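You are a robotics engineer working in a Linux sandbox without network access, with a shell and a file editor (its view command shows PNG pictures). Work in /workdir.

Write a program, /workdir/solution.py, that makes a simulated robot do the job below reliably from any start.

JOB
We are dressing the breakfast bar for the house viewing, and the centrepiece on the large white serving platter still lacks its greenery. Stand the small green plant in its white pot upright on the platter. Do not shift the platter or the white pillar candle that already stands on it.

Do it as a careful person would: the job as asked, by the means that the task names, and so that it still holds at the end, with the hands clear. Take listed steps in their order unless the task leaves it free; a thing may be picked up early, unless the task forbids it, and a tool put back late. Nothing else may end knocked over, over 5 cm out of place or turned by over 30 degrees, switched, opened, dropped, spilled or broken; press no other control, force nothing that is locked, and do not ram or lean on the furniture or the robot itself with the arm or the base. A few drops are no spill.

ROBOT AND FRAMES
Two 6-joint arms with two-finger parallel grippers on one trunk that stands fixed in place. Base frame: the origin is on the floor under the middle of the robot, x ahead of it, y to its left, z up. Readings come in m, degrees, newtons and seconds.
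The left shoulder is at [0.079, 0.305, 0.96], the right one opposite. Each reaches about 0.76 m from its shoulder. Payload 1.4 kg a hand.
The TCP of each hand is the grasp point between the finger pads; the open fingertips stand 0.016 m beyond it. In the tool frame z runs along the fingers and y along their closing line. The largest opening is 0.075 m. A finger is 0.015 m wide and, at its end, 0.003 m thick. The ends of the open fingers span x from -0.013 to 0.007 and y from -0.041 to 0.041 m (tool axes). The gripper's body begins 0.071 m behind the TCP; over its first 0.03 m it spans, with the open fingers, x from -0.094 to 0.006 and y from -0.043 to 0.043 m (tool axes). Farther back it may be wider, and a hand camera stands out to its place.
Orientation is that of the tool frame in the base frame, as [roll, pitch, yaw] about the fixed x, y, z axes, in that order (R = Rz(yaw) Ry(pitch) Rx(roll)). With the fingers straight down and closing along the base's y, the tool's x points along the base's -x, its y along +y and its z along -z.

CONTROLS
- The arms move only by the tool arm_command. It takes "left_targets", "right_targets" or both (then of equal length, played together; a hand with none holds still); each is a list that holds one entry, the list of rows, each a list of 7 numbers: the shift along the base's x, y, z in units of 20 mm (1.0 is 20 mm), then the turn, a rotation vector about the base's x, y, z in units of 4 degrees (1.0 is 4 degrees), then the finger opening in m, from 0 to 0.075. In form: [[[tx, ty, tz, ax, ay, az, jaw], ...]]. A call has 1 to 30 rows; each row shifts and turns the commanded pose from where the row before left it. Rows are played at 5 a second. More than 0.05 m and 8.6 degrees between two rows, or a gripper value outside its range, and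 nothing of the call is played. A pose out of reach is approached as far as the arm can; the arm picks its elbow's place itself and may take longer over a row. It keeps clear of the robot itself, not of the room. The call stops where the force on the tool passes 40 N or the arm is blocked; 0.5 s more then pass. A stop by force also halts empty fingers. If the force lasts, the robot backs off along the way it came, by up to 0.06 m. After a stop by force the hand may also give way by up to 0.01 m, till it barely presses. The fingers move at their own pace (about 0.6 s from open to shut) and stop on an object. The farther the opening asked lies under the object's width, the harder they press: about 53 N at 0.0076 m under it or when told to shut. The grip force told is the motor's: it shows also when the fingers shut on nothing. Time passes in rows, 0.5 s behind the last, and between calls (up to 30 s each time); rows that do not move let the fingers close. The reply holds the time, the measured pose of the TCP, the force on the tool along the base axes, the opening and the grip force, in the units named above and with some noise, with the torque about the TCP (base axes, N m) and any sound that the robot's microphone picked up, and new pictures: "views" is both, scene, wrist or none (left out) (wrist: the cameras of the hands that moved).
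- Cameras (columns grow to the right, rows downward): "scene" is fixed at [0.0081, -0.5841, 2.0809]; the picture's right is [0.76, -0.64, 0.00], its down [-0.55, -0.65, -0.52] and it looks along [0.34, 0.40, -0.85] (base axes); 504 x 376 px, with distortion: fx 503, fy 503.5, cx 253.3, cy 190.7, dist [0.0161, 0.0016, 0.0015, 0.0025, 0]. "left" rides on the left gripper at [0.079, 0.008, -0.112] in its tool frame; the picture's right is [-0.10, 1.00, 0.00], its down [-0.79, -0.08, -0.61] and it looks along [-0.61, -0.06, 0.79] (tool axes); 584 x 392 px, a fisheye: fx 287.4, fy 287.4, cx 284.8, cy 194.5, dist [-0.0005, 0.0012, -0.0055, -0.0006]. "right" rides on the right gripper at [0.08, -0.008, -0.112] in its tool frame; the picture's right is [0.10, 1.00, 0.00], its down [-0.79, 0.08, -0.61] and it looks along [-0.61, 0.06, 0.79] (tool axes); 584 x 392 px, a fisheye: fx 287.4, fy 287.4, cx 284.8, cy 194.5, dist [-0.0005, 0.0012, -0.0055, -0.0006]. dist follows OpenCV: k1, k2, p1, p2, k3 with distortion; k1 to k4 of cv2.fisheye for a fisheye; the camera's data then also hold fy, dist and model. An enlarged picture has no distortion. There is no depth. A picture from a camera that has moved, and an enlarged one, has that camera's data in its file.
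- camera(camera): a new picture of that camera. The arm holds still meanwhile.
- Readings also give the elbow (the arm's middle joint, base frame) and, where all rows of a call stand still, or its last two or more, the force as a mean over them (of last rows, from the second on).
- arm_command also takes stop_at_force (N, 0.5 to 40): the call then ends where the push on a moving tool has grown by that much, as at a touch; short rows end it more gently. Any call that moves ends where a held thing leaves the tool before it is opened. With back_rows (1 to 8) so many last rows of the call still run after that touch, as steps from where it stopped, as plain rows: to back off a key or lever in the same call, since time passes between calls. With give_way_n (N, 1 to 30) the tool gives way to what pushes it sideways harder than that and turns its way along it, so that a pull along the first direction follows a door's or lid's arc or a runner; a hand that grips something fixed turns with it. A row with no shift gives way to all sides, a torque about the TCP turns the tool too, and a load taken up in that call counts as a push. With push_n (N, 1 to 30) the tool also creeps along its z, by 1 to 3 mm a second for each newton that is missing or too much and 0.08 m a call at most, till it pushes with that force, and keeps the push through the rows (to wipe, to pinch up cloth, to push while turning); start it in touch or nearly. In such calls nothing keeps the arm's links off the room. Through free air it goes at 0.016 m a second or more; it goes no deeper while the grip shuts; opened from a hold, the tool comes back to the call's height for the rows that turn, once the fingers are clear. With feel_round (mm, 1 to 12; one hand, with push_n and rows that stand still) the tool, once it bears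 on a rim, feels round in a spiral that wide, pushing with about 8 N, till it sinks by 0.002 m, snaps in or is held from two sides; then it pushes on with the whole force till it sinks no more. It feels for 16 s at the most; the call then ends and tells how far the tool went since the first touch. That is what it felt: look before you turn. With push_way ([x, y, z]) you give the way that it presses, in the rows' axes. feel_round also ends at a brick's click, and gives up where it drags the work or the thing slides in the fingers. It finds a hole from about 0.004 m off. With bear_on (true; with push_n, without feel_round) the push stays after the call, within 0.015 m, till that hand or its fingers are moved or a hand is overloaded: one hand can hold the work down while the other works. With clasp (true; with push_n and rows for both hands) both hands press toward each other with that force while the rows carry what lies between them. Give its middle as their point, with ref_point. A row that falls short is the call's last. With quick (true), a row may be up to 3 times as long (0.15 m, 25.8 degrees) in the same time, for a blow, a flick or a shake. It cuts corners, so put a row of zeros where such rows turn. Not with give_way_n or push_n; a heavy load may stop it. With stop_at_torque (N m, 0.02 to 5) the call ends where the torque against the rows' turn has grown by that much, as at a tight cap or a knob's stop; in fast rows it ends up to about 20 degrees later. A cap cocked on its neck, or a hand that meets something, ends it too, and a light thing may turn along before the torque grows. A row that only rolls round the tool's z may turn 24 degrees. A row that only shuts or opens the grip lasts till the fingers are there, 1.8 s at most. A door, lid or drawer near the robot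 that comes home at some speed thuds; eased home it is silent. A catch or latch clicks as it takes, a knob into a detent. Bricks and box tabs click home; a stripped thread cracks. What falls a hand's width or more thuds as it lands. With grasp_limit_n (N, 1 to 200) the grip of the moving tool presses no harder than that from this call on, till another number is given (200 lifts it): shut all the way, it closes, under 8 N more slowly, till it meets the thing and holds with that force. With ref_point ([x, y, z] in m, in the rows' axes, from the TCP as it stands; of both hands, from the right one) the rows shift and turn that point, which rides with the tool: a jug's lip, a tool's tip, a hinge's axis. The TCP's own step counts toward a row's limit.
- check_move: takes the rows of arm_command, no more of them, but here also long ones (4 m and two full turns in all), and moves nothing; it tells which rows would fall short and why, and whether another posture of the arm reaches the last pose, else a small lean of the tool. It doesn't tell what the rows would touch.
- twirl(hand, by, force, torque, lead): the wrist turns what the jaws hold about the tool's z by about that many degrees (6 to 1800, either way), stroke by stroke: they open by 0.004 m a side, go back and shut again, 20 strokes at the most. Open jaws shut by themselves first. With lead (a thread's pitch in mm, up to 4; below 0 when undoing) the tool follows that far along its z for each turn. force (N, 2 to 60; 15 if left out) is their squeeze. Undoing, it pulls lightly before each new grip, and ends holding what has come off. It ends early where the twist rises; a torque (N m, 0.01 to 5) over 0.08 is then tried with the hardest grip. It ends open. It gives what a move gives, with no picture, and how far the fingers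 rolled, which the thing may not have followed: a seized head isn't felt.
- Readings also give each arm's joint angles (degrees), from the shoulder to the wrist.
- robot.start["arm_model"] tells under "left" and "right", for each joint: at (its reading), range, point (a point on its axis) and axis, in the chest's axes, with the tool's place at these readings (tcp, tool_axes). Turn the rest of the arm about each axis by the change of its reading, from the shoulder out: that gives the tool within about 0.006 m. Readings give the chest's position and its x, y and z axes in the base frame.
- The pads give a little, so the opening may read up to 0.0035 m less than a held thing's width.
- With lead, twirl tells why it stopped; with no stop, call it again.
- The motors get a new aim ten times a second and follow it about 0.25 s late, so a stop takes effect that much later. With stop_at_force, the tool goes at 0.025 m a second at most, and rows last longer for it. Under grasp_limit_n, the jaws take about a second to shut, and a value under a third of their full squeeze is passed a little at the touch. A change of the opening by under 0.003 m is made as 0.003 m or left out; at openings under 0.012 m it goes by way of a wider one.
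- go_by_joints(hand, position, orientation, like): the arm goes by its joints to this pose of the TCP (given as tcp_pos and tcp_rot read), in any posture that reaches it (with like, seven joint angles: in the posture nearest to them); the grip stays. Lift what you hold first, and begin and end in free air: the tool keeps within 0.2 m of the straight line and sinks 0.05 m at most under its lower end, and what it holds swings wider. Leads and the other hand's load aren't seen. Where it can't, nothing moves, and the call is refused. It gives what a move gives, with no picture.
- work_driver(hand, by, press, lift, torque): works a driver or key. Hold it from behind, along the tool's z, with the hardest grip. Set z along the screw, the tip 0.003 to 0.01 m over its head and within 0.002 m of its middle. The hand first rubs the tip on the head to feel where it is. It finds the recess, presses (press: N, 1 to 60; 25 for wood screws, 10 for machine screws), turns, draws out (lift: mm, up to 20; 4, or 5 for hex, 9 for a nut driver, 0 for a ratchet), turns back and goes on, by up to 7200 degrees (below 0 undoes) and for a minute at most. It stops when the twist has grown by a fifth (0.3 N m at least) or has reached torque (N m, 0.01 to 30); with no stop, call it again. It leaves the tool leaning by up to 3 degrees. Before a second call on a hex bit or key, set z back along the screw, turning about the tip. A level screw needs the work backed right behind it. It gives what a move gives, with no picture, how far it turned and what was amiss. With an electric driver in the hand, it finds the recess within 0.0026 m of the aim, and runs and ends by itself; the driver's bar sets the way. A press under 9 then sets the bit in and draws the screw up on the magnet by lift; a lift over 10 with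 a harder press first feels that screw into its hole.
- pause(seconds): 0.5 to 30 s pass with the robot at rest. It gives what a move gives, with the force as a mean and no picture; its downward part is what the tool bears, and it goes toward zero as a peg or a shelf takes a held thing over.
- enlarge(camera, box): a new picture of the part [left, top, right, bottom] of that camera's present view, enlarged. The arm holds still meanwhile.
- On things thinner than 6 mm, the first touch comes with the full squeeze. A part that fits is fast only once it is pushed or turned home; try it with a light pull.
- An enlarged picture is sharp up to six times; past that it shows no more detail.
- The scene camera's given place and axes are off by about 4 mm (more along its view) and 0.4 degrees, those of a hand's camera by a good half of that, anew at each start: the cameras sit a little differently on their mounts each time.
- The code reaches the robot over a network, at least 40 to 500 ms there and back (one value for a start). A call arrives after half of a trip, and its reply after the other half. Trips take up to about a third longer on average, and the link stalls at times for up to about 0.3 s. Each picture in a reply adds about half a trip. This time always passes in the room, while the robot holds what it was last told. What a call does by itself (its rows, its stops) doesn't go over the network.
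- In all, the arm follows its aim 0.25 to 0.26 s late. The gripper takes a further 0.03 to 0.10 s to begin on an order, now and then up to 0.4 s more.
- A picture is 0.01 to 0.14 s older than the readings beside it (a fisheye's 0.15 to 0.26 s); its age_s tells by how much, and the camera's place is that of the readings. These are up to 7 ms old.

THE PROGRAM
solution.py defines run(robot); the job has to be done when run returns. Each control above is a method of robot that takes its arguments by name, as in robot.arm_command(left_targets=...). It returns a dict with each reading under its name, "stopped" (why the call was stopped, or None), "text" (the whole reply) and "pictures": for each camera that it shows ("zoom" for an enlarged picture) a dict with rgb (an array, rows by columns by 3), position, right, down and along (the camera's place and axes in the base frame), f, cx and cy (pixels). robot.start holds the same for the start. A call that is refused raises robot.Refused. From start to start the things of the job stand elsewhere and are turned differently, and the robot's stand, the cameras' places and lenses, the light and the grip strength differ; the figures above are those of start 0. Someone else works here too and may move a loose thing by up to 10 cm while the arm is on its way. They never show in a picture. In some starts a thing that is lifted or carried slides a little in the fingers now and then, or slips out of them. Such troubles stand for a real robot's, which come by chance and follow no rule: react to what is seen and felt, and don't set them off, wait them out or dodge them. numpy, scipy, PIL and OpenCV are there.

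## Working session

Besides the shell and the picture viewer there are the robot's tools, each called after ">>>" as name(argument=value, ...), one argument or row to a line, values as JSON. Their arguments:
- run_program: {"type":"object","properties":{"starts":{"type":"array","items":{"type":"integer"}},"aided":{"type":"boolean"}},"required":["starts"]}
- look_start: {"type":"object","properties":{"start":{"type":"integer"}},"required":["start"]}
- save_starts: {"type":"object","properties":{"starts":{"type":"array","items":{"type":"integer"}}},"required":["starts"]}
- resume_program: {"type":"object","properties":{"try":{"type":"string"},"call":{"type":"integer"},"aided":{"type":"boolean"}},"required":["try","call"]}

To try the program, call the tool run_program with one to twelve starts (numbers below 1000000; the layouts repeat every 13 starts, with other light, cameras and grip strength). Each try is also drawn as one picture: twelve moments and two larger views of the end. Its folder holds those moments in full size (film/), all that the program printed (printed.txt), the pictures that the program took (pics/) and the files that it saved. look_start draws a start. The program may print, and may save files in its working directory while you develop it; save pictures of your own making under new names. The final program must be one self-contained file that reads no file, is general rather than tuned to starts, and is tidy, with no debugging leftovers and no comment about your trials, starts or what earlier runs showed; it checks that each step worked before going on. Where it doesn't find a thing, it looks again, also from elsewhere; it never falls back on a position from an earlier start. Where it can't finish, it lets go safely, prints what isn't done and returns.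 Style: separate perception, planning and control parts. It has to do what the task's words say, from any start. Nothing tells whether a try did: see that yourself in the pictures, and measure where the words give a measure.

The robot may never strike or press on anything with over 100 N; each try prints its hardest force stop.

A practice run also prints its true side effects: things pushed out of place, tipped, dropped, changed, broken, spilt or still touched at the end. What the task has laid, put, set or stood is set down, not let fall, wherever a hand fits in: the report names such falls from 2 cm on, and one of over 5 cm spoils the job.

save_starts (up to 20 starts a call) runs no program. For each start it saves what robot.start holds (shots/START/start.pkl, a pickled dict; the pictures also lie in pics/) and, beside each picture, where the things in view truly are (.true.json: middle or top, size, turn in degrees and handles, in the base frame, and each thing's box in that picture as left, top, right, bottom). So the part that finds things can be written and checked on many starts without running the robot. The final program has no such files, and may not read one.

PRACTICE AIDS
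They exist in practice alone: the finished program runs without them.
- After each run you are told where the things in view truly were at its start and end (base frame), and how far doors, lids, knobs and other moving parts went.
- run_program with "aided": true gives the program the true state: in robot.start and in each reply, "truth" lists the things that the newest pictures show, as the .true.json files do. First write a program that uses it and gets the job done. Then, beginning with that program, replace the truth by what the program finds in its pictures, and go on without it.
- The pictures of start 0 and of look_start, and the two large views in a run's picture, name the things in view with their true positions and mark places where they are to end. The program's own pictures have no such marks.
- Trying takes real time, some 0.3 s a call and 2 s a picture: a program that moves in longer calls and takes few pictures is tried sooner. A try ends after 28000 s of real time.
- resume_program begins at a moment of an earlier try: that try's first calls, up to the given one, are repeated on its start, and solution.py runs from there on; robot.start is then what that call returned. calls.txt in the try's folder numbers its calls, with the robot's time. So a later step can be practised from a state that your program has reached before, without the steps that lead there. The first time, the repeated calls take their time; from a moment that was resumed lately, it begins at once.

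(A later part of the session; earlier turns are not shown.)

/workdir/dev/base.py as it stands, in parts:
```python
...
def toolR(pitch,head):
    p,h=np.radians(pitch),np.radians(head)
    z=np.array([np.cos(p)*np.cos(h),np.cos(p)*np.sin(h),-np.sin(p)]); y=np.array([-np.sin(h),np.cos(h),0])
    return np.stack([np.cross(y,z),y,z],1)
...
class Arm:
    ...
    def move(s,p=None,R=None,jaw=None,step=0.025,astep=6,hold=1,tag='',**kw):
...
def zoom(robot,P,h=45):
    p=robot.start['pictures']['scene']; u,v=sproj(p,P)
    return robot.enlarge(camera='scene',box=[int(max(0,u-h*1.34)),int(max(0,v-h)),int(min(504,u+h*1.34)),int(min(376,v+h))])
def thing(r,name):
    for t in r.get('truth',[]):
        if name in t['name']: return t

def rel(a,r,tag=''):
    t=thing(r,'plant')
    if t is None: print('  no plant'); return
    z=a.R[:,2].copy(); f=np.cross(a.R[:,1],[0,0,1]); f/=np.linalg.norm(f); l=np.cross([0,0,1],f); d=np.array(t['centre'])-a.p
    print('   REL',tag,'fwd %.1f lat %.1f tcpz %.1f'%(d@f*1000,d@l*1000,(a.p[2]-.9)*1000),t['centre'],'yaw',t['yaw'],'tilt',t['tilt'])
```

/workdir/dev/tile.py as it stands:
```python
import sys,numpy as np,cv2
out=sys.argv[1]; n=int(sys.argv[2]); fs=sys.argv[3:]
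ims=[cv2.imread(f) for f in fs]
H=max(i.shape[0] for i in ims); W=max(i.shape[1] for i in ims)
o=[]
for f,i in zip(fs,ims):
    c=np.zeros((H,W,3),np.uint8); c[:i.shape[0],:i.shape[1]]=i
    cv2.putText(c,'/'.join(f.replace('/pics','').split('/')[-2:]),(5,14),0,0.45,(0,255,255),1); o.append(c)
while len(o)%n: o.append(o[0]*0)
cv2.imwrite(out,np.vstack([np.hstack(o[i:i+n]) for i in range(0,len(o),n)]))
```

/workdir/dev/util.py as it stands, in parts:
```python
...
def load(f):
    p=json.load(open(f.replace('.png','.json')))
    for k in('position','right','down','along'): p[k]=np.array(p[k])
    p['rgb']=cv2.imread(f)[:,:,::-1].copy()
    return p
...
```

View /workdir/dev/t.png

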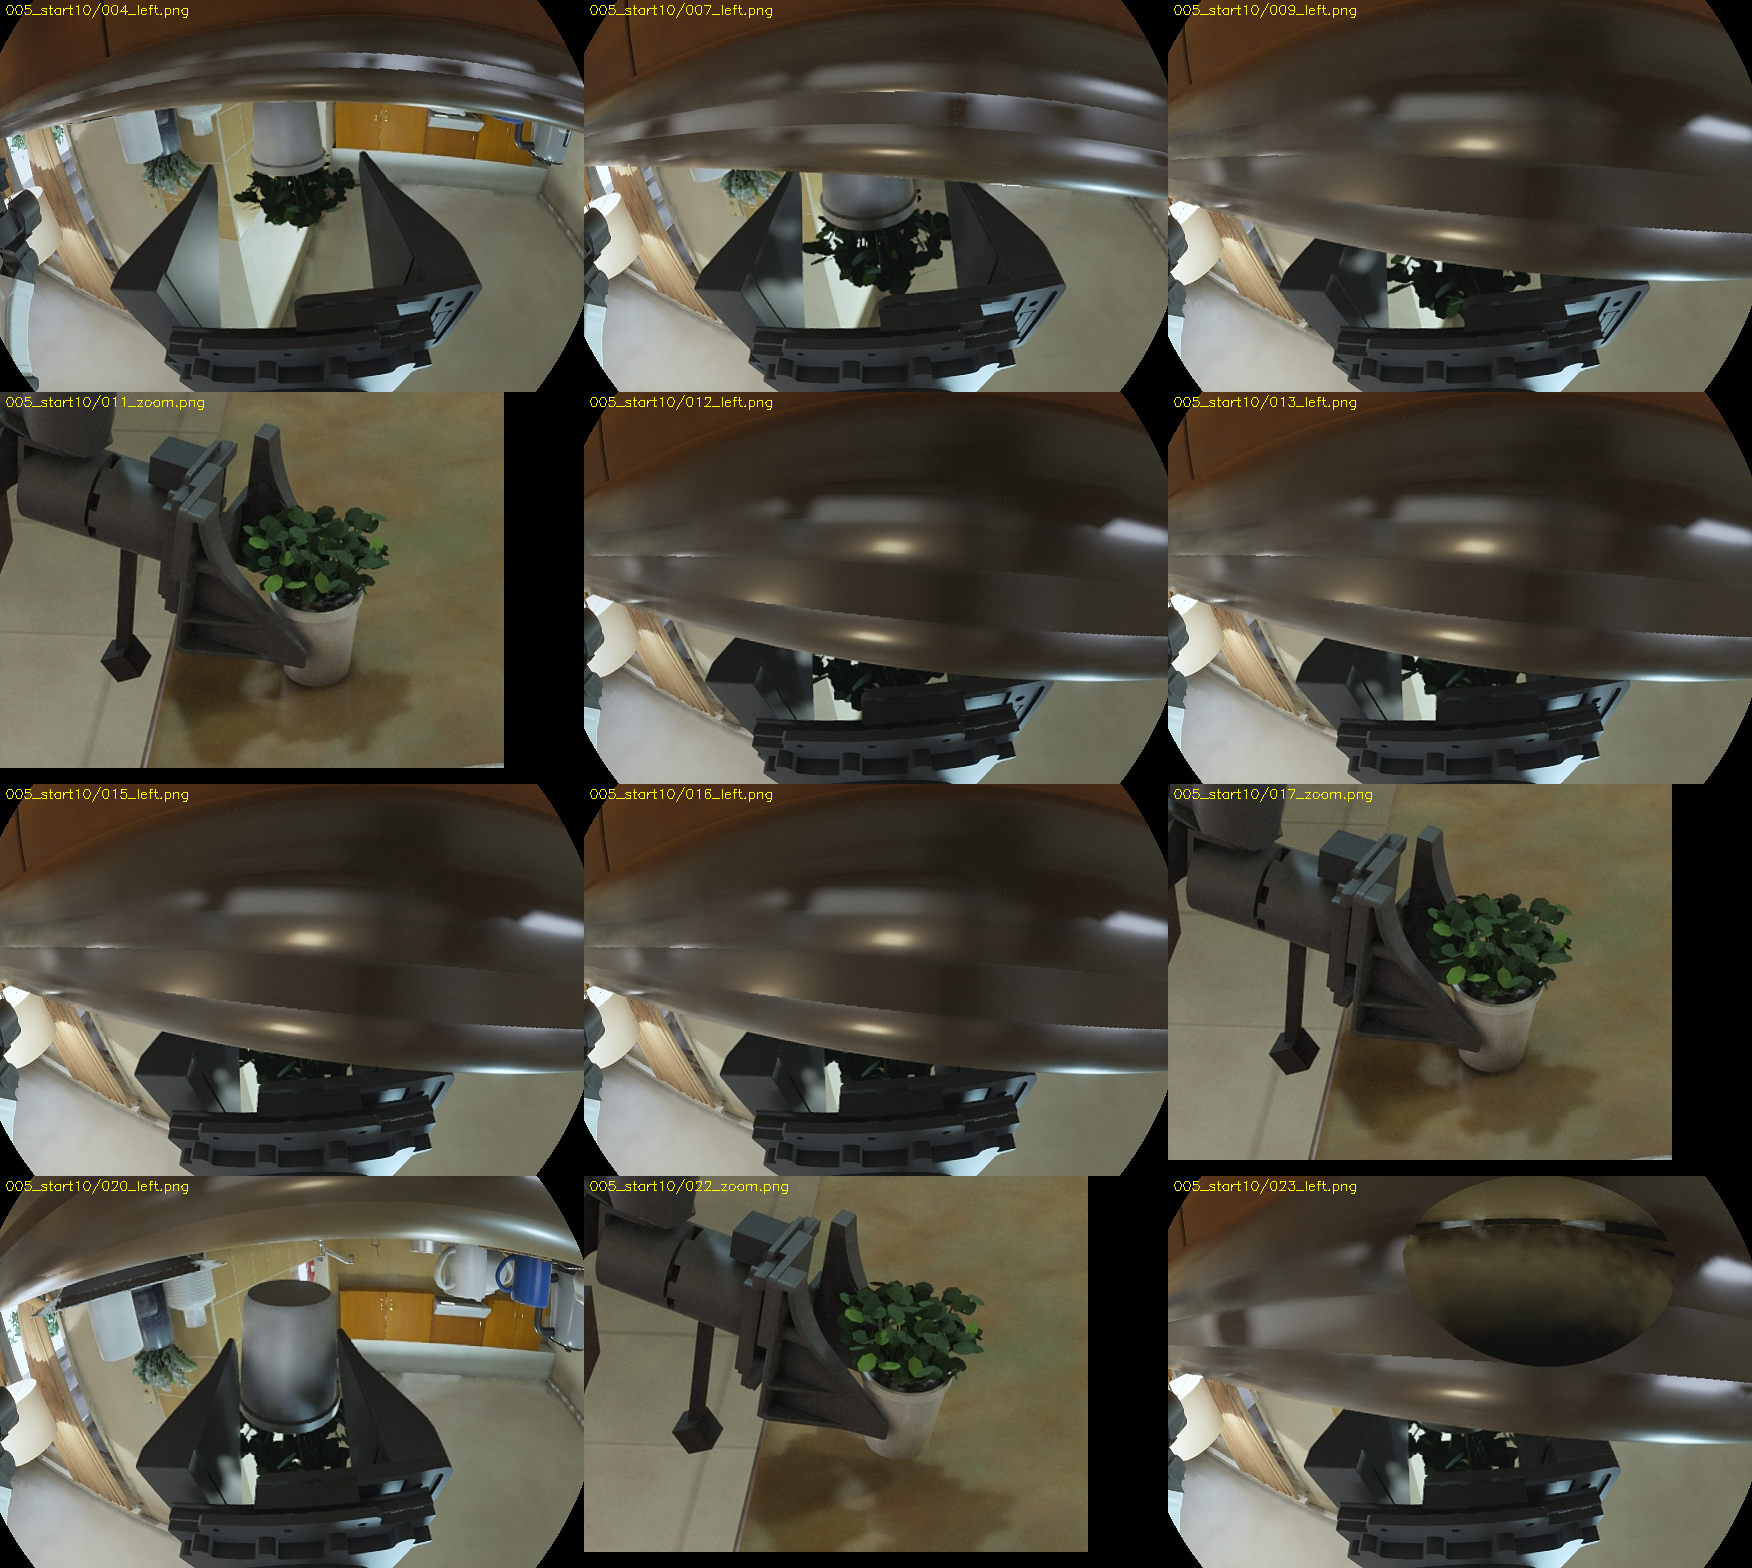

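```bash
cd /workdir; cat >> dev/base.py <<'E'
def wproj(p,P):
    d=np.asarray(P,float)-p['position']; x,y,z=d@p['right'],d@p['down'],d@p['along']
    r=np.hypot(x,y); t=np.arctan2(r,z)
    return p['cx']+p['f']*t*x/r,p['cy']+p['f']*t*y/r
def wzoom(robot,hand,r,P,size=0.08):
    p=r['pictures'][hand]; u,v=wproj(p,P); h=p['f']*size/np.linalg.norm(P-p['position'])
    return robot.enlarge(camera=hand,box=[int(max(0,u-h*1.49)),int(max(0,v-h)),int(min(584,u+h*1.49)),int(min(392,v+h))])
E
cat > dev/exp3.py <<'E'
def run(robot):
    s=robot.start
    P=np.array(thing(s,'plant')['centre']); C=np.array(thing(s,'platter')['centre'])
    hand='left' if C[1]>-0.2 else 'right'
    a=Arm(robot,hand); B=np.array([0.06,0.3 if hand=='left' else -0.3])
    h=np.degrees(np.arctan2(P[1]-B[1],P[0]-B[0])); f=np.array([np.cos(np.radians(h)),np.sin(np.radians(h)),0])
    zoom(robot,P,32)
    a.move([a.p[0]-0.02,a.p[1],1.0],tag='up')
    G=np.array([P[0],P[1],0.9])
    r=a.move(G-0.10*f+[0,0,0.2],toolR(60,h),tag='above',views='wrist'); rel(a,r); wzoom(robot,hand,r,P)
    r=a.move(G-0.10*f+[0,0,0.12],toolR(38,h),tag='above',views='wrist'); rel(a,r)
    P=np.array(thing(r,'plant')['centre']);G=np.array([P[0],P[1],0.9]); wzoom(robot,hand,r,P)
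    for th,z0 in((30,0.05),(20,0.075)):
        R=toolR(th,h)
        r=a.move(G-0.075*f+[0,0,z0+0.01],R,views='wrist',tag='pre'); rel(a,r)
        P=np.array(thing(r,'plant')['centre']);G=np.array([P[0],P[1],0.9])
        r=a.move(G-0.075*f+[0,0,z0],R,views='wrist',tag='pre'); rel(a,r); wzoom(robot,hand,r,P)
        r=a.move(G-0.075*f+[0,0,z0-0.05],R,step=0.003,views='wrist',tag='touch',stop_at_force=6); rel(a,r); wzoom(robot,hand,r,P)
        zoom(robot,G-0.12*f+[0,0,.03],55)
        r=a.move(a.p+[0,0,0.05],R,tag='up')
E
cat dev/base.py dev/exp3.py > solution.py
```

```text
(no output)
```

>>> run_program(
  starts=[13,1],
  aided=true,
)

```text
start 13: the program ran to its end; ended at 29 s after 20 calls; force stops 0; side effects: none; picture: runs/006_start13/film.png
truly, at the start (base frame, m): small pot plant middle [0.641, 0.074, 0.955], turned 164.0 degrees; serving platter middle [0.57, -0.17, 0.912], turned -90.0 degrees; pillar candle middle [0.57, -0.218, 0.964], turned -90.0 degrees; coaster middle [0.66, 0.31, 0.903], turned -90.0 degrees; tealight middle [0.66, 0.19, 0.908], turned -90.0 degrees; teaspoon middle [0.715, 0.46, 0.907], turned -82.0 degrees; bar cupboard right door middle [0.388, 0.194, 0.492], turned to 0.0 degrees (shut 0.0, open 92.0)
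truly, at the end (base frame, m): small pot plant middle [0.641, 0.074, 0.955], turned 164.0 degrees; serving platter middle [0.57, -0.17, 0.912], turned -90.0 degrees; pillar candle middle [0.57, -0.218, 0.964], turned -90.0 degrees; tealight middle [0.66, 0.19, 0.908], turned -90.0 degrees; coaster middle [0.66, 0.31, 0.903], turned -90.0 degrees; mug middle [0.82, 0.28, 0.947], turned -120.0 degrees; teaspoon middle [0.715, 0.46, 0.907], turned -82.0 degrees; mug middle [0.83, 0.42, 0.947], turned -70.0 degrees
truly, parts that move: bar cupboard right door turns from 0 (shut) to 92 (open) degrees: 0 at the start, 0 to 0 on the way, 0 at the end
q [15.9, 37.1, 0.0, 31.5, 83.2, 88.9, -0.3] STOP None
   REL  fwd 161.2 lat -53.0 tcpz 183.3 [0.641, 0.074, 0.955] yaw 164.0 tilt 0
above t 8.8 cmd [0.5478 0.1103 1.02  ] err mm [-16.    4.6  -9.2] rot [1.9 4.5 0.1] F [6.1, -2.6, 3.1] gap 0.075 0.1 q [21.6, 19.6, 0.0, 84.6, 28.7, 90.4, 0.2] STOP None
   REL  fwd 116.6 lat 1.3 tcpz 110.8 [0.641, 0.074, 0.955] yaw 164.0 tilt 0
pre t 11.3 cmd [0.5711 0.1012 0.96  ] err mm [-0.8 -1.1 13.7] rot [-0.4 -1.1  0.1] F [0.5, -0.6, 2.4] gap 0.075 0.1 q [21.5, 21.9, 0.0, 99.6, -2.7, 90.4, 0.2] STOP None
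   REL  fwd 75.4 lat 1.1 tcpz 73.7 [0.641, 0.074, 0.955] yaw 164.0 tilt 0
pre t 12.7 cmd [0.5711 0.1012 0.95  ] err mm [-0.8 -0.7 -3.1] rot [ 0.1  0.4 -0.1] F [-0.9, 0.4, 2.1] gap 0.075 0.0 q [21.3, 24.3, 0.0, 101.4, -5.3, 89.9, 0.1] STOP None
   REL  fwd 75.5 lat 1.1 tcpz 46.9 [0.641, 0.074, 0.955] yaw 164.0 tilt 0
touch t 16.1 cmd [0.5711 0.1012 0.9   ] err mm [ 0.3 -1.4 30.5] rot [-0.1  0.1 -0.2] F [1.4, -1.2, 1.0] gap 0.075 0.0 q [21.4, 26.0, 0.0, 103.2, -9.1, 89.9, 0.0] STOP stopped in row 9 (left hand): the force on the tool changed by as much as was asked; the commanded pose now lies on the row's line, as far along as the tool got
   REL  fwd 74.2 lat 1.5 tcpz 30.5 [0.641, 0.074, 0.955] yaw 164.0 tilt 0
up t 19.1 cmd [0.5714 0.0998 0.9805] err mm [ -1.8   1.3 -10.2] rot [0.4 1.1 0.1] F [-0.4, -0.1, -2.4] gap 0.075 0.0 q [21.3, 22.8, 0.0, 97.4, 1.1, 90.1, 0.1] STOP None
pre t 20.5 cmd [0.5711 0.1012 0.985 ] err mm [ 1.2 -0.8  2.9] rot [0.2 0.3 0.1] F [5.5, -2.3, -0.3] gap 0.075 0.1 q [21.4, 19.2, 0.0, 107.0, -15.8, 90.3, 0.0] STOP None
   REL  fwd 73.6 lat 0.1 tcpz 87.9 [0.641, 0.074, 0.955] yaw 164.0 tilt 0
pre t 22.0 cmd [0.5711 0.1012 0.975 ] err mm [-0.  -0.4  7.2] rot [-0.3 -1.   0.1] F [2.5, -1.6, 0.3] gap 0.075 0.1 q [21.4, 19.3, 0.0, 109.5, -19.8, 90.3, 0.0] STOP None
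   REL  fwd 74.9 lat 0.2 tcpz 82.2 [0.641, 0.074, 0.955] yaw 164.0 tilt 0
touch t 25.8 cmd [0.5711 0.1012 0.925 ] err mm [-0.8 -0.1 37. ] rot [-0.5 -0.9  0.2] F [-2.5, 1.0, -0.6] gap 0.075 0.1 q [21.3, 21.1, 0.0, 112.1, -24.2, 90.1, 0.1] STOP stopped in row 11 (left hand): the force on the tool changed by as much as was asked; the commanded pose now lies on the row's line, as far along as the tool got
   REL  fwd 75.7 lat 0.1 tcpz 62.0 [0.641, 0.074, 0.955] yaw 164.0 tilt 0
up t 28.8 cmd [0.5703 0.1011 1.012 ] err mm [ 0.  -0.3 -7.4] rot [ 0.1  0.8 -0.2] F [-0.2, 0.2, -1.6] gap 0.075 0.1 q [21.2, 17.6, 0.0, 104.8, -11.5, 89.6, 0.1] STOP None

start 1: the program ran to its end; ended at 21 s after 20 calls; force stops 0; side effects: none; picture: runs/006_start1/film.png
truly, at the start (base frame, m): small pot plant middle [0.669, 0.183, 0.955], turned -171.0 degrees; serving platter middle [0.57, -0.07, 0.912], turned -90.0 degrees; pillar candle middle [0.57, -0.118, 0.964], turned -90.0 degrees; coaster middle [0.66, 0.41, 0.903], turned -90.0 degrees; tealight middle [0.66, 0.29, 0.908], turned -90.0 degrees; bar cupboard right door middle [0.388, 0.294, 0.492], turned to 0.0 degrees (shut 0.0, open 92.0)
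truly, at the end (base frame, m): small pot plant middle [0.669, 0.183, 0.955], turned -171.0 degrees; serving platter middle [0.57, -0.07, 0.912], turned -90.0 degrees; pillar candle middle [0.57, -0.118, 0.964], turned -90.0 degrees; tealight middle [0.66, 0.29, 0.908], turned -90.0 degrees; coaster middle [0.66, 0.41, 0.903], turned -90.0 degrees; mug middle [0.82, 0.38, 0.947], turned -120.0 degrees; teaspoon middle [0.715, 0.56, 0.907], turned -82.0 degrees; mug middle [0.83, 0.52, 0.947], turned -70.0 degrees
truly, parts that move: bar cupboard right door turns from 0 (shut) to 92 (open) degrees: 0 at the start, 0 to 0 on the way, 0 at the end
, 0.0, 30.1, 87.2, 88.8, -1.6] STOP None
   REL  fwd 172.5 lat -37.3 tcpz 180.1 [0.669, 0.183, 0.955] yaw -171.0 tilt 0
above t 7.0 cmd [0.5708 0.2019 1.02  ] err mm [-1.7 -0.6 -8.1] rot [0.4 1.8 0.2] F [5.2, -0.7, 2.8] gap 0.075 0.0 q [11.1, 20.0, 0.0, 85.7, 24.1, 90.3, 0.2] STOP None
   REL  fwd 101.6 lat 0.6 tcpz 111.9 [0.669, 0.183, 0.955] yaw -171.0 tilt 0
pre t 8.6 cmd [0.5953 0.1972 0.96  ] err mm [-1.2 -0.7 13.4] rot [-0.3 -1.5  0.3] F [-2.0, 1.2, 1.8] gap 0.075 0.0 q [11.0, 21.0, 0.0, 101.2, -3.8, 90.3, 0.2] STOP None
   REL  fwd 76.1 lat 0.5 tcpz 73.4 [0.669, 0.183, 0.955] yaw -171.0 tilt 0
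pre t 9.7 cmd [0.5953 0.1972 0.95  ] err mm [-1.5 -1.3 -4.6] rot [ 0.   0.3 -0.1] F [-1.5, -0.2, 0.3] gap 0.075 0.1 q [11.0, 23.6, 0.0, 102.8, -6.1, 90.0, 0.1] STOP None
   REL  fwd 76.3 lat 1.7 tcpz 45.4 [0.669, 0.183, 0.955] yaw -171.0 tilt 0
touch t 12.4 cmd [0.5953 0.1972 0.9   ] err mm [ 0.8 -0.8 27.6] rot [-0.   0.3  0. ] F [4.3, -1.5, -0.2] gap 0.075 0.0 q [10.9, 25.7, 0.0, 104.3, -9.7, 89.9, 0.1] STOP stopped in row 10 (left hand): the force on the tool changed by as much as was asked; the commanded pose now lies on the row's line, as far along as the tool got
   REL  fwd 74.1 lat 0.6 tcpz 27.6 [0.669, 0.183, 0.955] yaw -171.0 tilt 0
up t 14.2 cmd [0.5961 0.1964 0.9776] err mm [ -1.3   0.4 -11.8] rot [ 0.2  1.1 -0. ] F [-0.6, 0.2, -2.4] gap 0.075 0.0 q [10.9, 22.5, 0.0, 98.8, -0.2, 90.0, 0.1] STOP None
pre t 15.4 cmd [0.5953 0.1972 0.985 ] err mm [ 1.3 -0.5  4.6] rot [ 0.   0.1 -0.1] F [7.2, -1.2, -0.4] gap 0.075 0.0 q [10.9, 18.4, 0.0, 108.1, -16.4, 89.9, 0.0] STOP None
   REL  fwd 73.7 lat 0.4 tcpz 89.6 [0.669, 0.183, 0.955] yaw -171.0 tilt 0
pre t 16.5 cmd [0.5953 0.1972 0.975 ] err mm [ 0.2 -0.2  9.3] rot [-0.2 -1.  -0.1] F [0.5, -0.6, 1.1] gap 0.075 0.2 q [10.9, 18.5, 0.0, 110.2, -19.7, 90.0, 0.0] STOP None
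   REL  fwd 74.8 lat 0.3 tcpz 84.3 [0.669, 0.183, 0.955] yaw -171.0 tilt 0
touch t 19.8 cmd [0.5953 0.1972 0.925 ] err mm [-0.1 -0.7 33.2] rot [-0.  -0.9  0.2] F [-2.5, 0.6, -0.8] gap 0.075 0.0 q [11.1, 21.1, 0.0, 113.2, -25.2, 90.4, 0.0] STOP stopped in row 13 (left hand): the force on the tool changed by as much as was asked; the commanded pose now lies on the row's line, as far along as the tool got
   REL  fwd 75.0 lat 0.5 tcpz 58.2 [0.669, 0.183, 0.955] yaw -171.0 tilt 0
up t 21.4 cmd [0.5952 0.1965 1.0082] err mm [ -0.5   1.4 -10.4] rot [0.3 1.2 0.3] F [-0.2, 0.3, -2.3] gap 0.075 0.0 q [10.9, 17.5, 0.0, 106.3, -12.5, 90.3, 0.0] STOP None
```

```bash
cd /workdir; for d in $(ls -d runs/*|tail -2); do ls $d/pics/*.png | xargs -n1 basename | tr '\n' ' '; done;  python3 dev/tile.py dev/t.png 4 $(ls runs/006_start13/pics/*zoom.png) $(ls runs/006_start1/pics/*zoom.png | sed -n '1,2p;5p')
```

```text
000_left.png 000_right.png 000_scene.png 001_zoom.png 003_left.png 004_zoom.png 006_left.png 007_zoom.png 008_left.png 009_left.png 010_zoom.png 011_left.png 013_zoom.png 014_zoom.png 016_left.png 017_left.png 018_zoom.png 019_left.png 021_zoom.png 022_zoom.png 000_left.png 000_right.png 000_scene.png 001_zoom.png 003_left.png 005_zoom.png 006_left.png 007_zoom.png 008_left.png 010_left.png 011_zoom.png 012_left.png 013_zoom.png 015_zoom.png 017_left.png 018_left.png 020_zoom.png 021_left.png 022_zoom.png 023_zoom.png 
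```

View /workdir/dev/t.png

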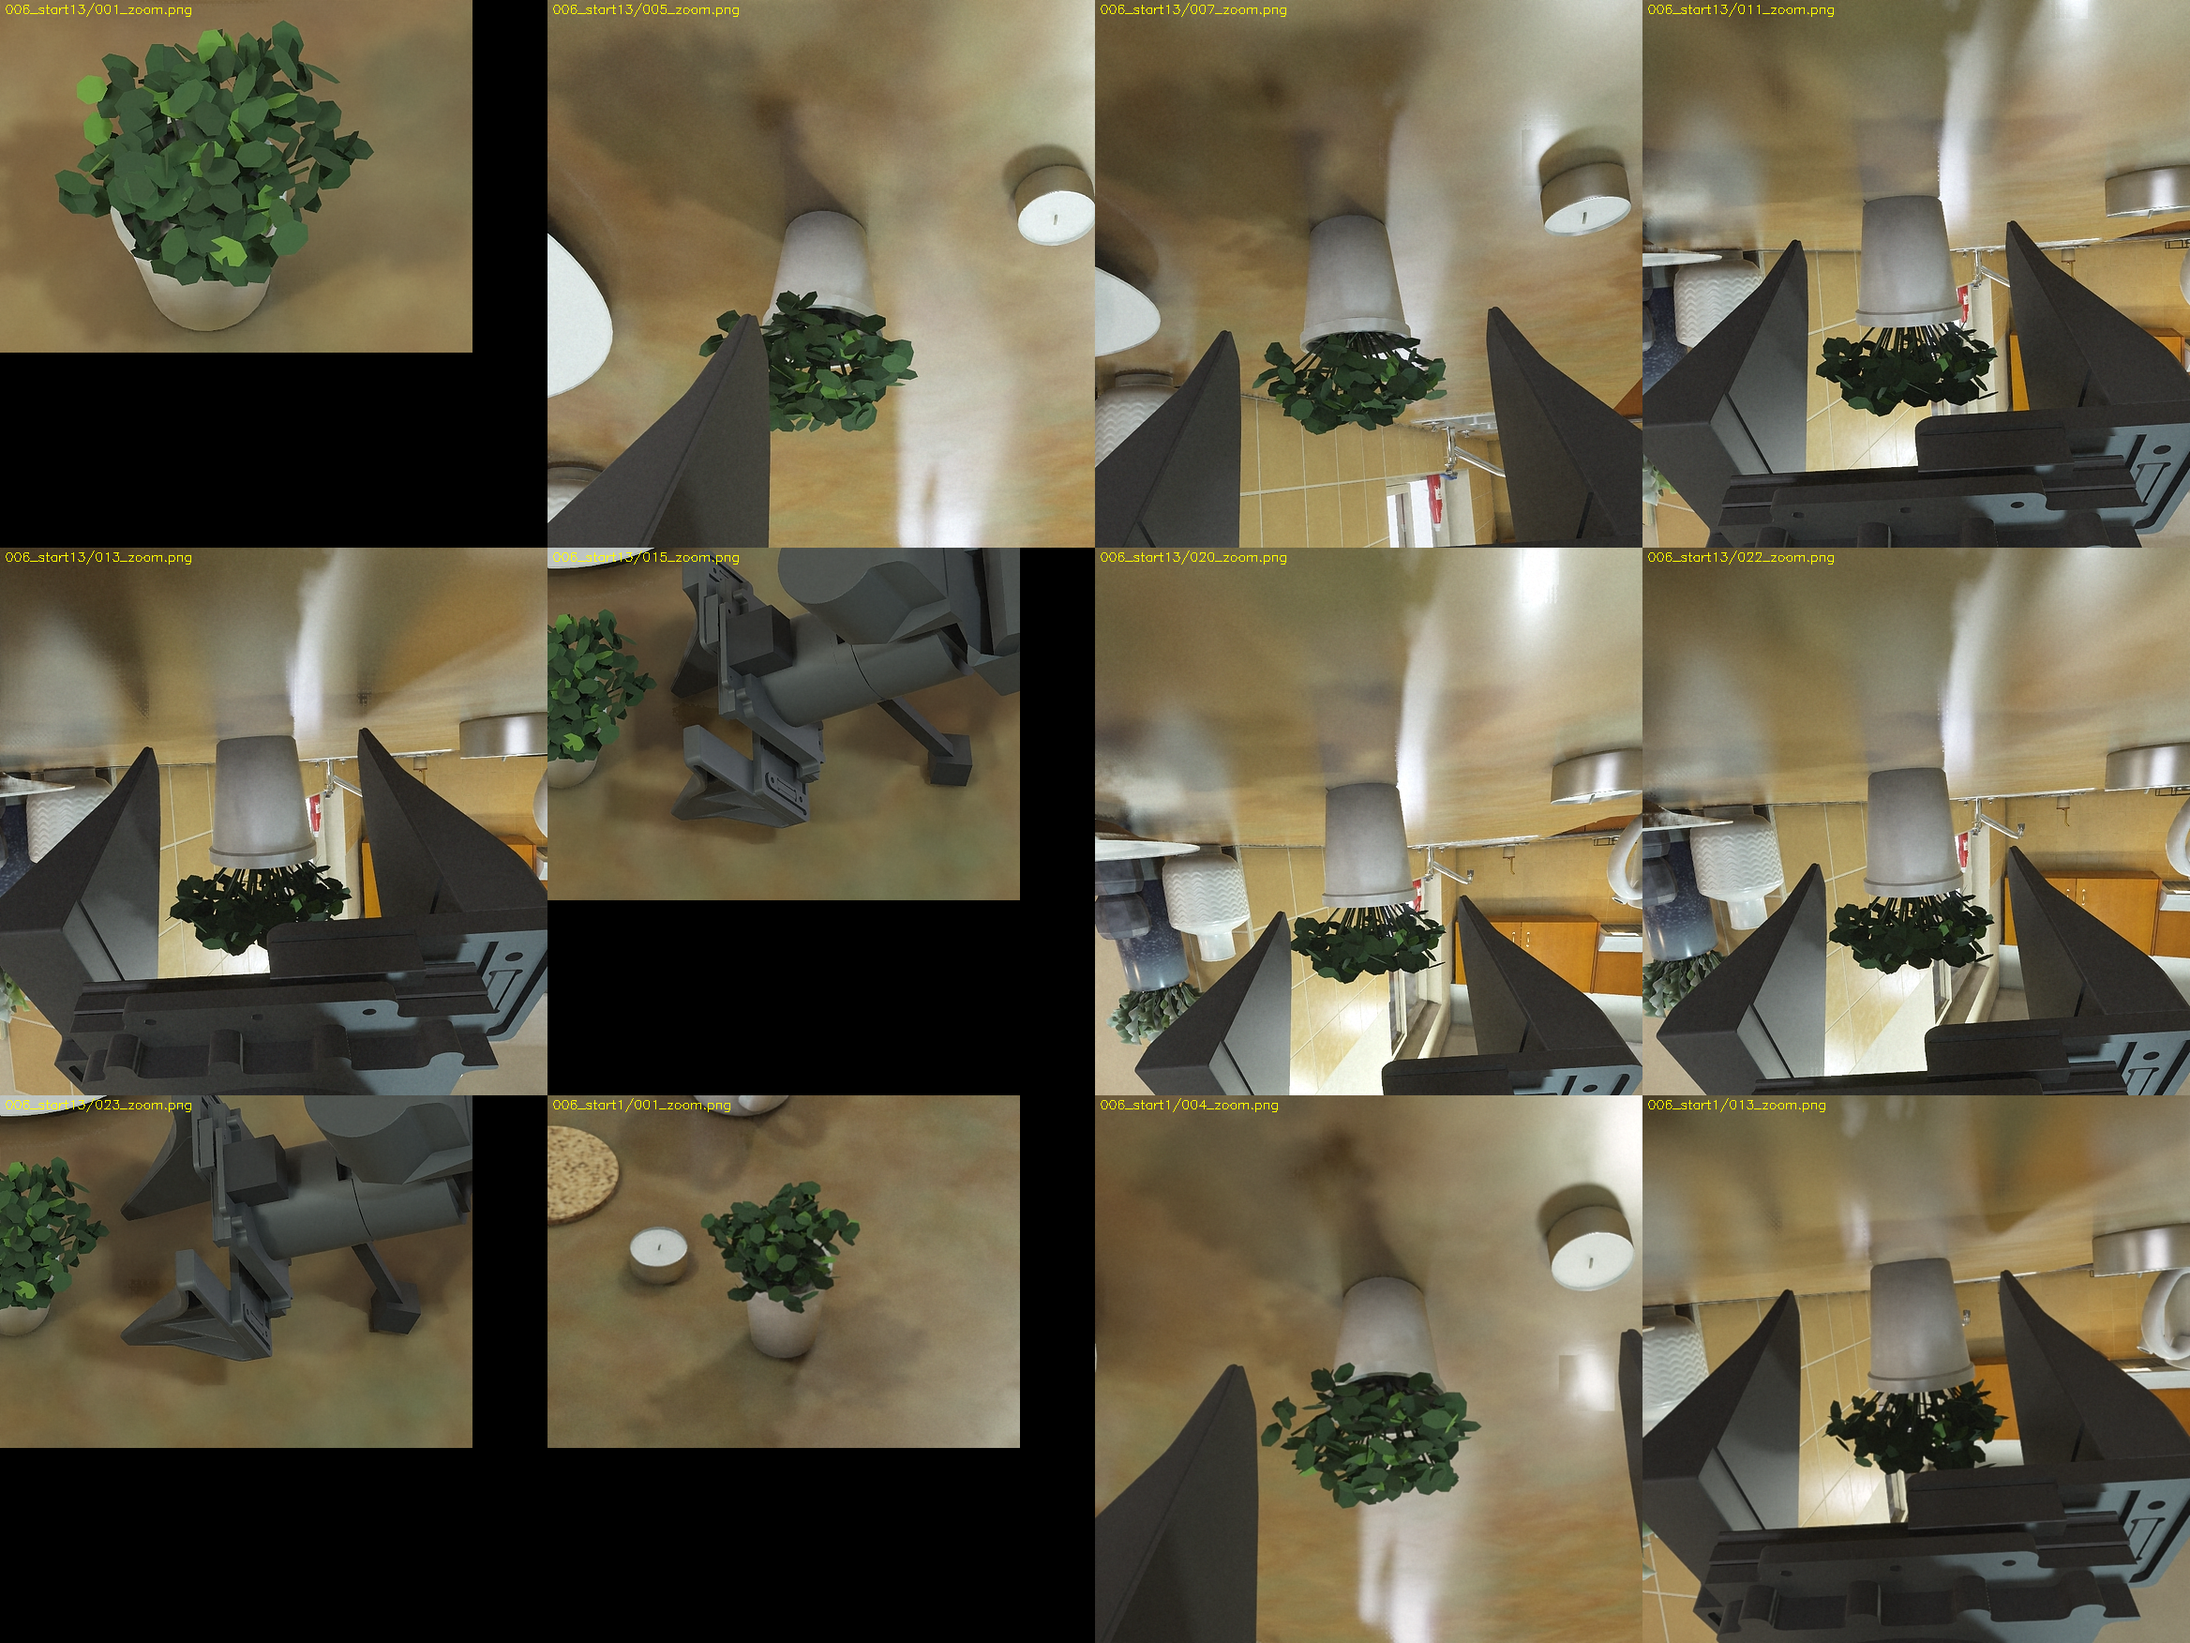

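```bash
cd /workdir; cat runs/006_start13/pics/011_zoom.json; echo; cat runs/006_start13/pics/010_left.json; echo; cat > dev/ortho.py <<'E'
from util import *
# enlarged look at the pot's profile
p=load('runs/006_start13/pics/013_zoom.png')
im=p['rgb'][:,:,::-1][170:450,160:400][::-1,::-1]
cv2.imwrite('dev/t.png',cv2.resize(im,None,fx=4,fy=4,interpolation=cv2.INTER_CUBIC))
E
python3 dev/ortho.py; head -30 runs/006_start13/calls.txt
```

```text
{"position": [0.4453, 0.158, 0.9341], "right": [0.4099, 0.9085, 0.082], "down": [-0.1486, -0.0221, 0.9887], "along": [0.8999, -0.4174, 0.1259], "f": 437.9, "cx": 275.2, "cy": 310.3, "age_s": 0.232}
{"position": [0.4453, 0.1579, 0.9341], "right": [0.4098, 0.9085, 0.0818], "down": [-0.1487, -0.0219, 0.9887], "along": [0.8999, -0.4174, 0.1261], "f": 287.4, "cx": 284.8, "cy": 194.5, "fy": 287.4, "dist": [-0.0005, 0.0012, -0.0055, -0.0006], "model": "fisheye", "age_s": 0.216}
1 0.2 s enlarge
2 2.5 s arm_command
3 5.9 s arm_command
4 6.5 s enlarge
5 8.8 s arm_command
6 9.4 s enlarge
7 11.3 s arm_command
8 12.7 s arm_command
9 13.3 s enlarge
10 16.1 s arm_command
11 16.6 s enlarge
12 17.2 s enlarge
13 19.1 s arm_command
14 20.5 s arm_command
15 22.0 s arm_command
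16 22.6 s enlarge
17 25.8 s arm_command
18 26.4 s enlarge
19 27.0 s enlarge
20 28.8 s arm_command
```

View /workdir/dev/t.png

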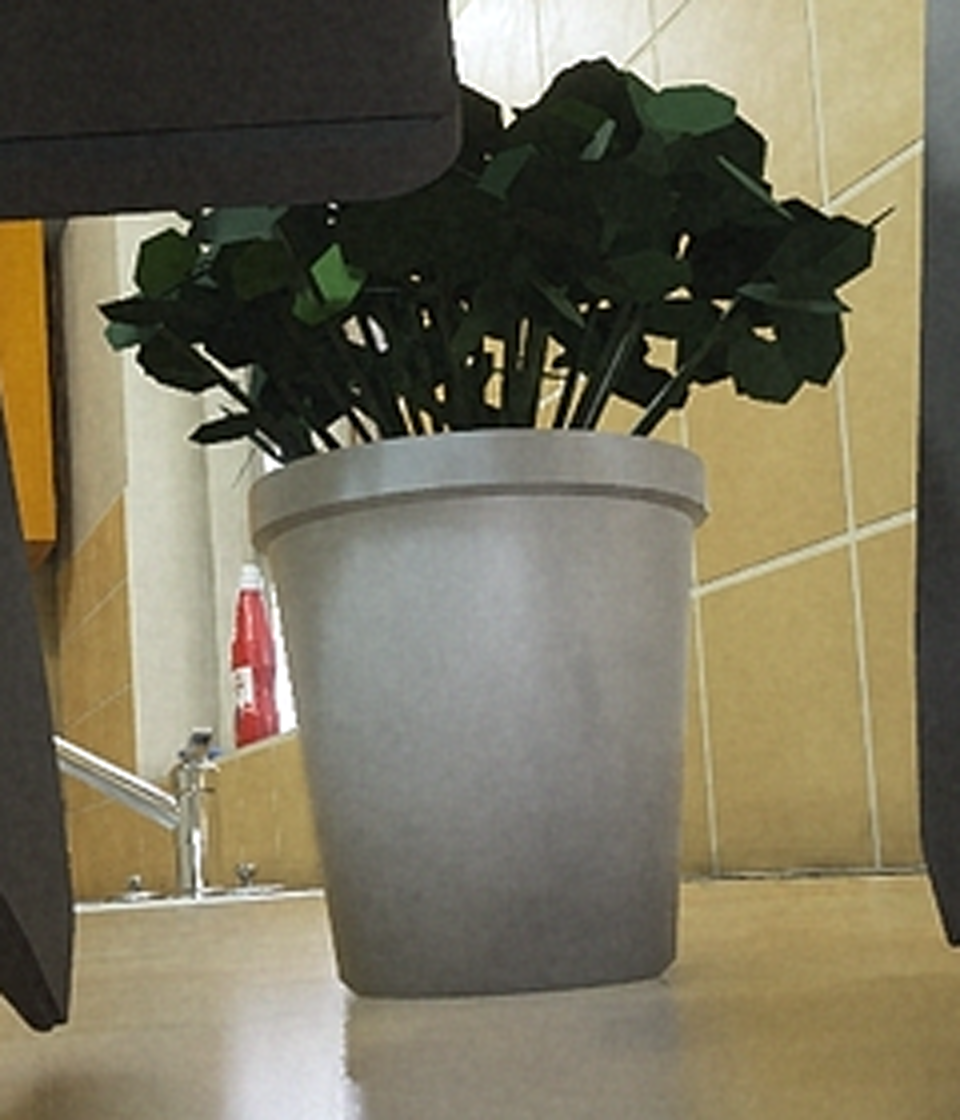

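```bash
cd /workdir; cat > dev/potfit.py <<'E'
import numpy as np, cv2
from scipy.optimize import least_squares
from scipy.ndimage import map_coordinates
PROF=dict(r0=.0195,r1=.0215,z1=.003,r2=.0271,z2=.058,rl=.029,zt=.0655)
def project(p,P):
    P=np.asarray(P,float); d=P-p['position']
    x,y,z=d@p['right'],d@p['down'],d@p['along']
    k=p.get('dist')
    if p.get('model')=='fisheye':
        r=np.hypot(x,y)+1e-12; t=np.arctan2(r,z); t2=t*t
        td=t*(1+t2*(k[0]+t2*(k[1]+t2*(k[2]+t2*k[3])))); a,b=x/r*td,y/r*td
    else:
        a,b=x/z,y/z
        if k is not None:
            r2=a*a+b*b; g=1+r2*(k[0]+r2*(k[1]+r2*k[4]))
            a,b=a*g+2*k[2]*a*b+k[3]*(r2+2*a*a), b*g+k[2]*(r2+2*b*b)+2*k[3]*a*b
    return np.stack([p['cx']+p['f']*a,p['cy']+p.get('fy',p['f'])*b],-1)
def unit(v): return v/np.linalg.norm(v,axis=-1,keepdims=True)
def outline(eye,foot,axis,g=PROF):
    """points and tangents of the pot's visible edges"""
    v=eye-foot; zc=v@axis; e1=v-zc*axis; rho=np.linalg.norm(e1); e1=e1/rho; e2=np.cross(axis,e1)
    def pt(r,z,a): return foot+np.outer(r*np.cos(a),e1)+np.outer(r*np.sin(a),e2)+np.outer(z+0*a,axis)
    k=(g['r2']-g['r1'])/(g['z2']-g['z1']); ac=np.arccos(np.clip((g['r1']+k*(zc-g['z1']))/rho,-1,1)); al=np.arccos(g['rl']/rho)
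    P=[];T=[];K=[]
    for s in(-1,1):
        z=np.linspace(.005,.054,20); r=g['r1']+k*(z-g['z1']); a=np.full(20,s*ac)
        P.append(pt(r,z,a)); T.append(pt(r+k*1e-3*s,z+1e-3*s,a)); K+=[0]*20
        z=np.linspace(g['z2']+.0015,g['zt']-.0015,3); a=np.full(3,s*al); r=np.full(3,g['rl'])
        P.append(pt(r,z,a)); T.append(pt(r,z+1e-3*s,a)); K+=[1]*3
    a=np.linspace(-1.05,1.05,16); o=np.ones(16)
    P.append(pt(o*g['r0'],0,a)); T.append(pt(o*g['r0'],0,a+.05)); K+=[2]*16
    P.append(pt(o*g['rl'],g['zt'],a)); T.append(pt(o*g['rl'],g['zt'],a-.05)); K+=[3]*16
    P.append(pt(o*g['rl'],g['z2'],a)); T.append(pt(o*g['rl'],g['z2'],a-.05)); K+=[4]*16
    return np.vstack(P),np.vstack(T),np.array(K)
def features(rgb,blur):
    f=np.log(cv2.GaussianBlur(rgb.astype(np.float32),(0,0),blur)+12)
    return np.dstack([f.mean(2),2.0*(f[...,0]-f[...,2]),2.0*(f[...,0]-f[...,1])])
def sample(F,uv):
    uv=uv.astype(np.float32); s=uv.shape[:-1]; uv=uv.reshape(-1,s[-1],2)
    return cv2.remap(F,uv[...,0],uv[...,1],cv2.INTER_LINEAR,borderMode=cv2.BORDER_REPLICATE).reshape(*s,-1)
def ax(x): return unit(np.array([x[3],x[4],1.0]))
def coarse(p,foot,axis,lat,vert,rng,step=.0015):
    eye=p['position']; v=foot+.03*axis-eye; D=np.linalg.norm(v); v/=D; l=unit(np.cross(axis,v)); u=np.cross(v,l)
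    px=p['f']/D; F=features(p['rgb'],max(.8,px*step*.6)); d=max(1.2,px*step)
    best=[]
    for dr in rng:
        f0=foot+dr*v; P,T,K=outline(eye,f0,axis)
        uv=project(p,P); t=unit(project(p,T)-uv); n=np.stack([t[:,1],-t[:,0]],1)
        A,B=np.meshgrid(np.arange(-lat,lat+1e-6,step),np.arange(-vert,vert+1e-6,step)); off=A.reshape(-1,1)*l+B.reshape(-1,1)*u
        m=K<4
        U=project(p,P[m][None]+off[:,None]); n=n[m]; t=t[m]
        gn=np.linalg.norm(sample(F,U+d*n)-sample(F,U-d*n),axis=-1); gt=np.linalg.norm(sample(F,U+d*t)-sample(F,U-d*t),axis=-1)
        e=np.clip(gn-gt,0,None); sc=(e/(e+.15)).mean(1)
        i=sc.argmax(); best.append((sc[i],f0+off[i]))
    return max(best,key=lambda b:b[0])
def edges(p,F,x,reach,g=PROF):
    P,T,K=outline(p['position'],x[:3],ax(x),g); uv=project(p,P); t=unit(project(p,T)-uv); n=np.stack([t[:,1],-t[:,0]],1)
    s=np.arange(-reach-.5,reach+.51,.25)
    pr=sum(sample(F,uv[:,None]+s[None,:,None]*n[:,None]+k*t[:,None]) for k in(-1.5,0,1.5))/3
    gr=np.linalg.norm(pr[:,4:]-pr[:,:-4],axis=-1); s=s[2:-2]
    i=(gr*np.exp(-.5*(s/(.7*reach))**2)).argmax(1); w=gr[np.arange(len(i)),i]
    return uv+s[i][:,None]*n,n,w/(w+.04),K
def refine(p,x,prior=(.1,.1),g=PROF,reaches=(.003,.002,.0012,.0012)):
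    F=features(p['rgb'],.8); x0=x.copy(); px=p['f']/np.linalg.norm(x[:3]-p['position'])
    for reach in reaches:
        q,n,w,K=edges(p,F,x,max(2,reach*px),g)
        res=lambda y:((project(p,outline(p['position'],y[:3],ax(y),g)[0])-q)*n).sum(1)
        x=least_squares(lambda y:np.r_[w*res(y),(y[3:]-x0[3:])/prior*.5],x,loss='cauchy',f_scale=.5,x_scale=[1e-3]*3+[.02]*2).x
    r=res(x)
    return x,float(np.mean((np.abs(r)<1)&(w>.4))),(q,n,w,K,r)
def draw(p,x,sc=2,half=.06,g=PROF):
    P,T,K=outline(p['position'],x[:3],ax(x),g); uv=project(p,P)
    c=project(p,x[:3]+.045*ax(x)); h=p['f']*half/np.linalg.norm(x[:3]-p['position']); k=200/h
    M=np.array([[k,0,200-k*c[0]],[0,k,200-k*c[1]]]); im=cv2.warpAffine(np.ascontiguousarray(p['rgb'][:,:,::-1]),M,(400,400),flags=cv2.INTER_CUBIC)
    for a in uv@M[:,:2].T+M[:,2]: cv2.circle(im,(int(round(a[0])),int(round(a[1]))),1,(0,0,255),-1)
    return im
E
cat > dev/t_fit.py <<'E'
from util import load
from potfit import *
import glob,time
out=[];data=[]
for run,P,ids in(('006_start13',(0.641,0.074),'005 007 011 013 020 022'),('006_start1',(0.669,0.183),'004 007 010 013 018 021')):
  for i in ids.split():
    p=load(f'runs/{run}/pics/{i}_zoom.png'); t=time.time()
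    sc,f=coarse(p,np.array([*P,.9]),np.array([0,0,1.]),.025,.025,np.arange(-.03,.031,.01))
    x,q,e=refine(p,np.r_[f,0,0]); data.append((p,x))
    print(run,i,'score %.2f q %.2f'%(sc,q),((x[:3]-[*P,.9])*1000).round(1),np.degrees(x[3:]).round(1),'cam h %.1f'%((p['position']-x[:3])@ax(x)*1000),[round(float(np.median(e[4][e[3]==k])),2) for k in range(5)],round(time.time()-t,2))
    out.append(draw(p,x))
cv2.imwrite('dev/t.png',np.vstack([np.hstack(out[i:i+4]) for i in range(0,12,4)]))
E
python3 dev/t_fit.py
```

```text
006_start13 005 score 0.62 q 0.84 [ 17.9 -19.1   5.9] [-2.5  0.4] cam h 250.1 [-0.02, 0.05, -0.02, 0.31, -0.65] 0.33
006_start13 007 score 0.73 q 0.98 [ 14.  -13.7  14.1] [-4.8  1.5] cam h 137.3 [-0.1, 0.1, 0.05, -0.11, 0.4] 0.25
006_start13 011 score 0.68 q 0.88 [14.6 -8.2 14.7] [-7.1  1.7] cam h 47.8 [0.18, 0.14, -0.22, -0.55, 0.06] 0.31
006_start13 013 score 0.71 q 0.85 [13.4 -8.8 14.1] [-2.7 -0.4] cam h 12.4 [0.23, 1.16, -0.26, 0.01, -0.83] 0.31
006_start13 020 score 0.67 q 0.97 [15.8 -7.3 16.8] [-6.8  1. ] cam h 51.4 [-0.01, 0.23, -0.02, -0.03, 0.13] 0.32
006_start13 022 score 0.68 q 0.86 [14.  -7.3 15.8] [-2.8 -1.1] cam h 15.0 [0.34, 0.68, -0.16, -0.03, -0.77] 0.22
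006_start1 004 score 0.52 q 0.77 [21.5 -3.3 -9.4] [ 1.1 -1. ] cam h 249.2 [-0.17, -0.0, -0.01, -0.05, 0.16] 0.24
006_start1 007 score 0.68 q 0.98 [13.  -2.9  2.4] [-1.8  1.5] cam h 128.4 [-0.01, 0.27, 0.06, -0.21, 0.41] 0.16
006_start1 010 score 0.65 q 0.94 [15.6 -0.2  3.1] [-3.9  1.9] cam h 46.3 [0.22, 0.18, -0.33, -0.32, -0.01] 0.19
006_start1 013 score 0.68 q 0.94 [15.7 -0.1  3.9] [-4.7  2.9] cam h 30.9 [0.21, 0.36, -0.48, -0.42, -0.12] 0.23
006_start1 018 score 0.64 q 0.98 [14.5 -1.4  4.1] [-4.8  2.7] cam h 61.1 [0.02, 0.01, 0.0, -0.22, 0.07] 0.2
006_start1 021 score 0.69 q 0.97 [15.1 -2.5  4.6] [-5.5  2.8] cam h 37.2 [0.22, 0.3, -0.36, -0.27, -0.0] 0.26/workdir/dev/potfit.py:23: RuntimeWarning: invalid value encountered in arccos
  k=(g['r2']-g['r1'])/(g['z2']-g['z1']); ac=np.arccos(np.clip((g['r1']+k*(zc-g['z1']))/rho,-1,1)); al=np.arccos(g['rl']/rho)
```

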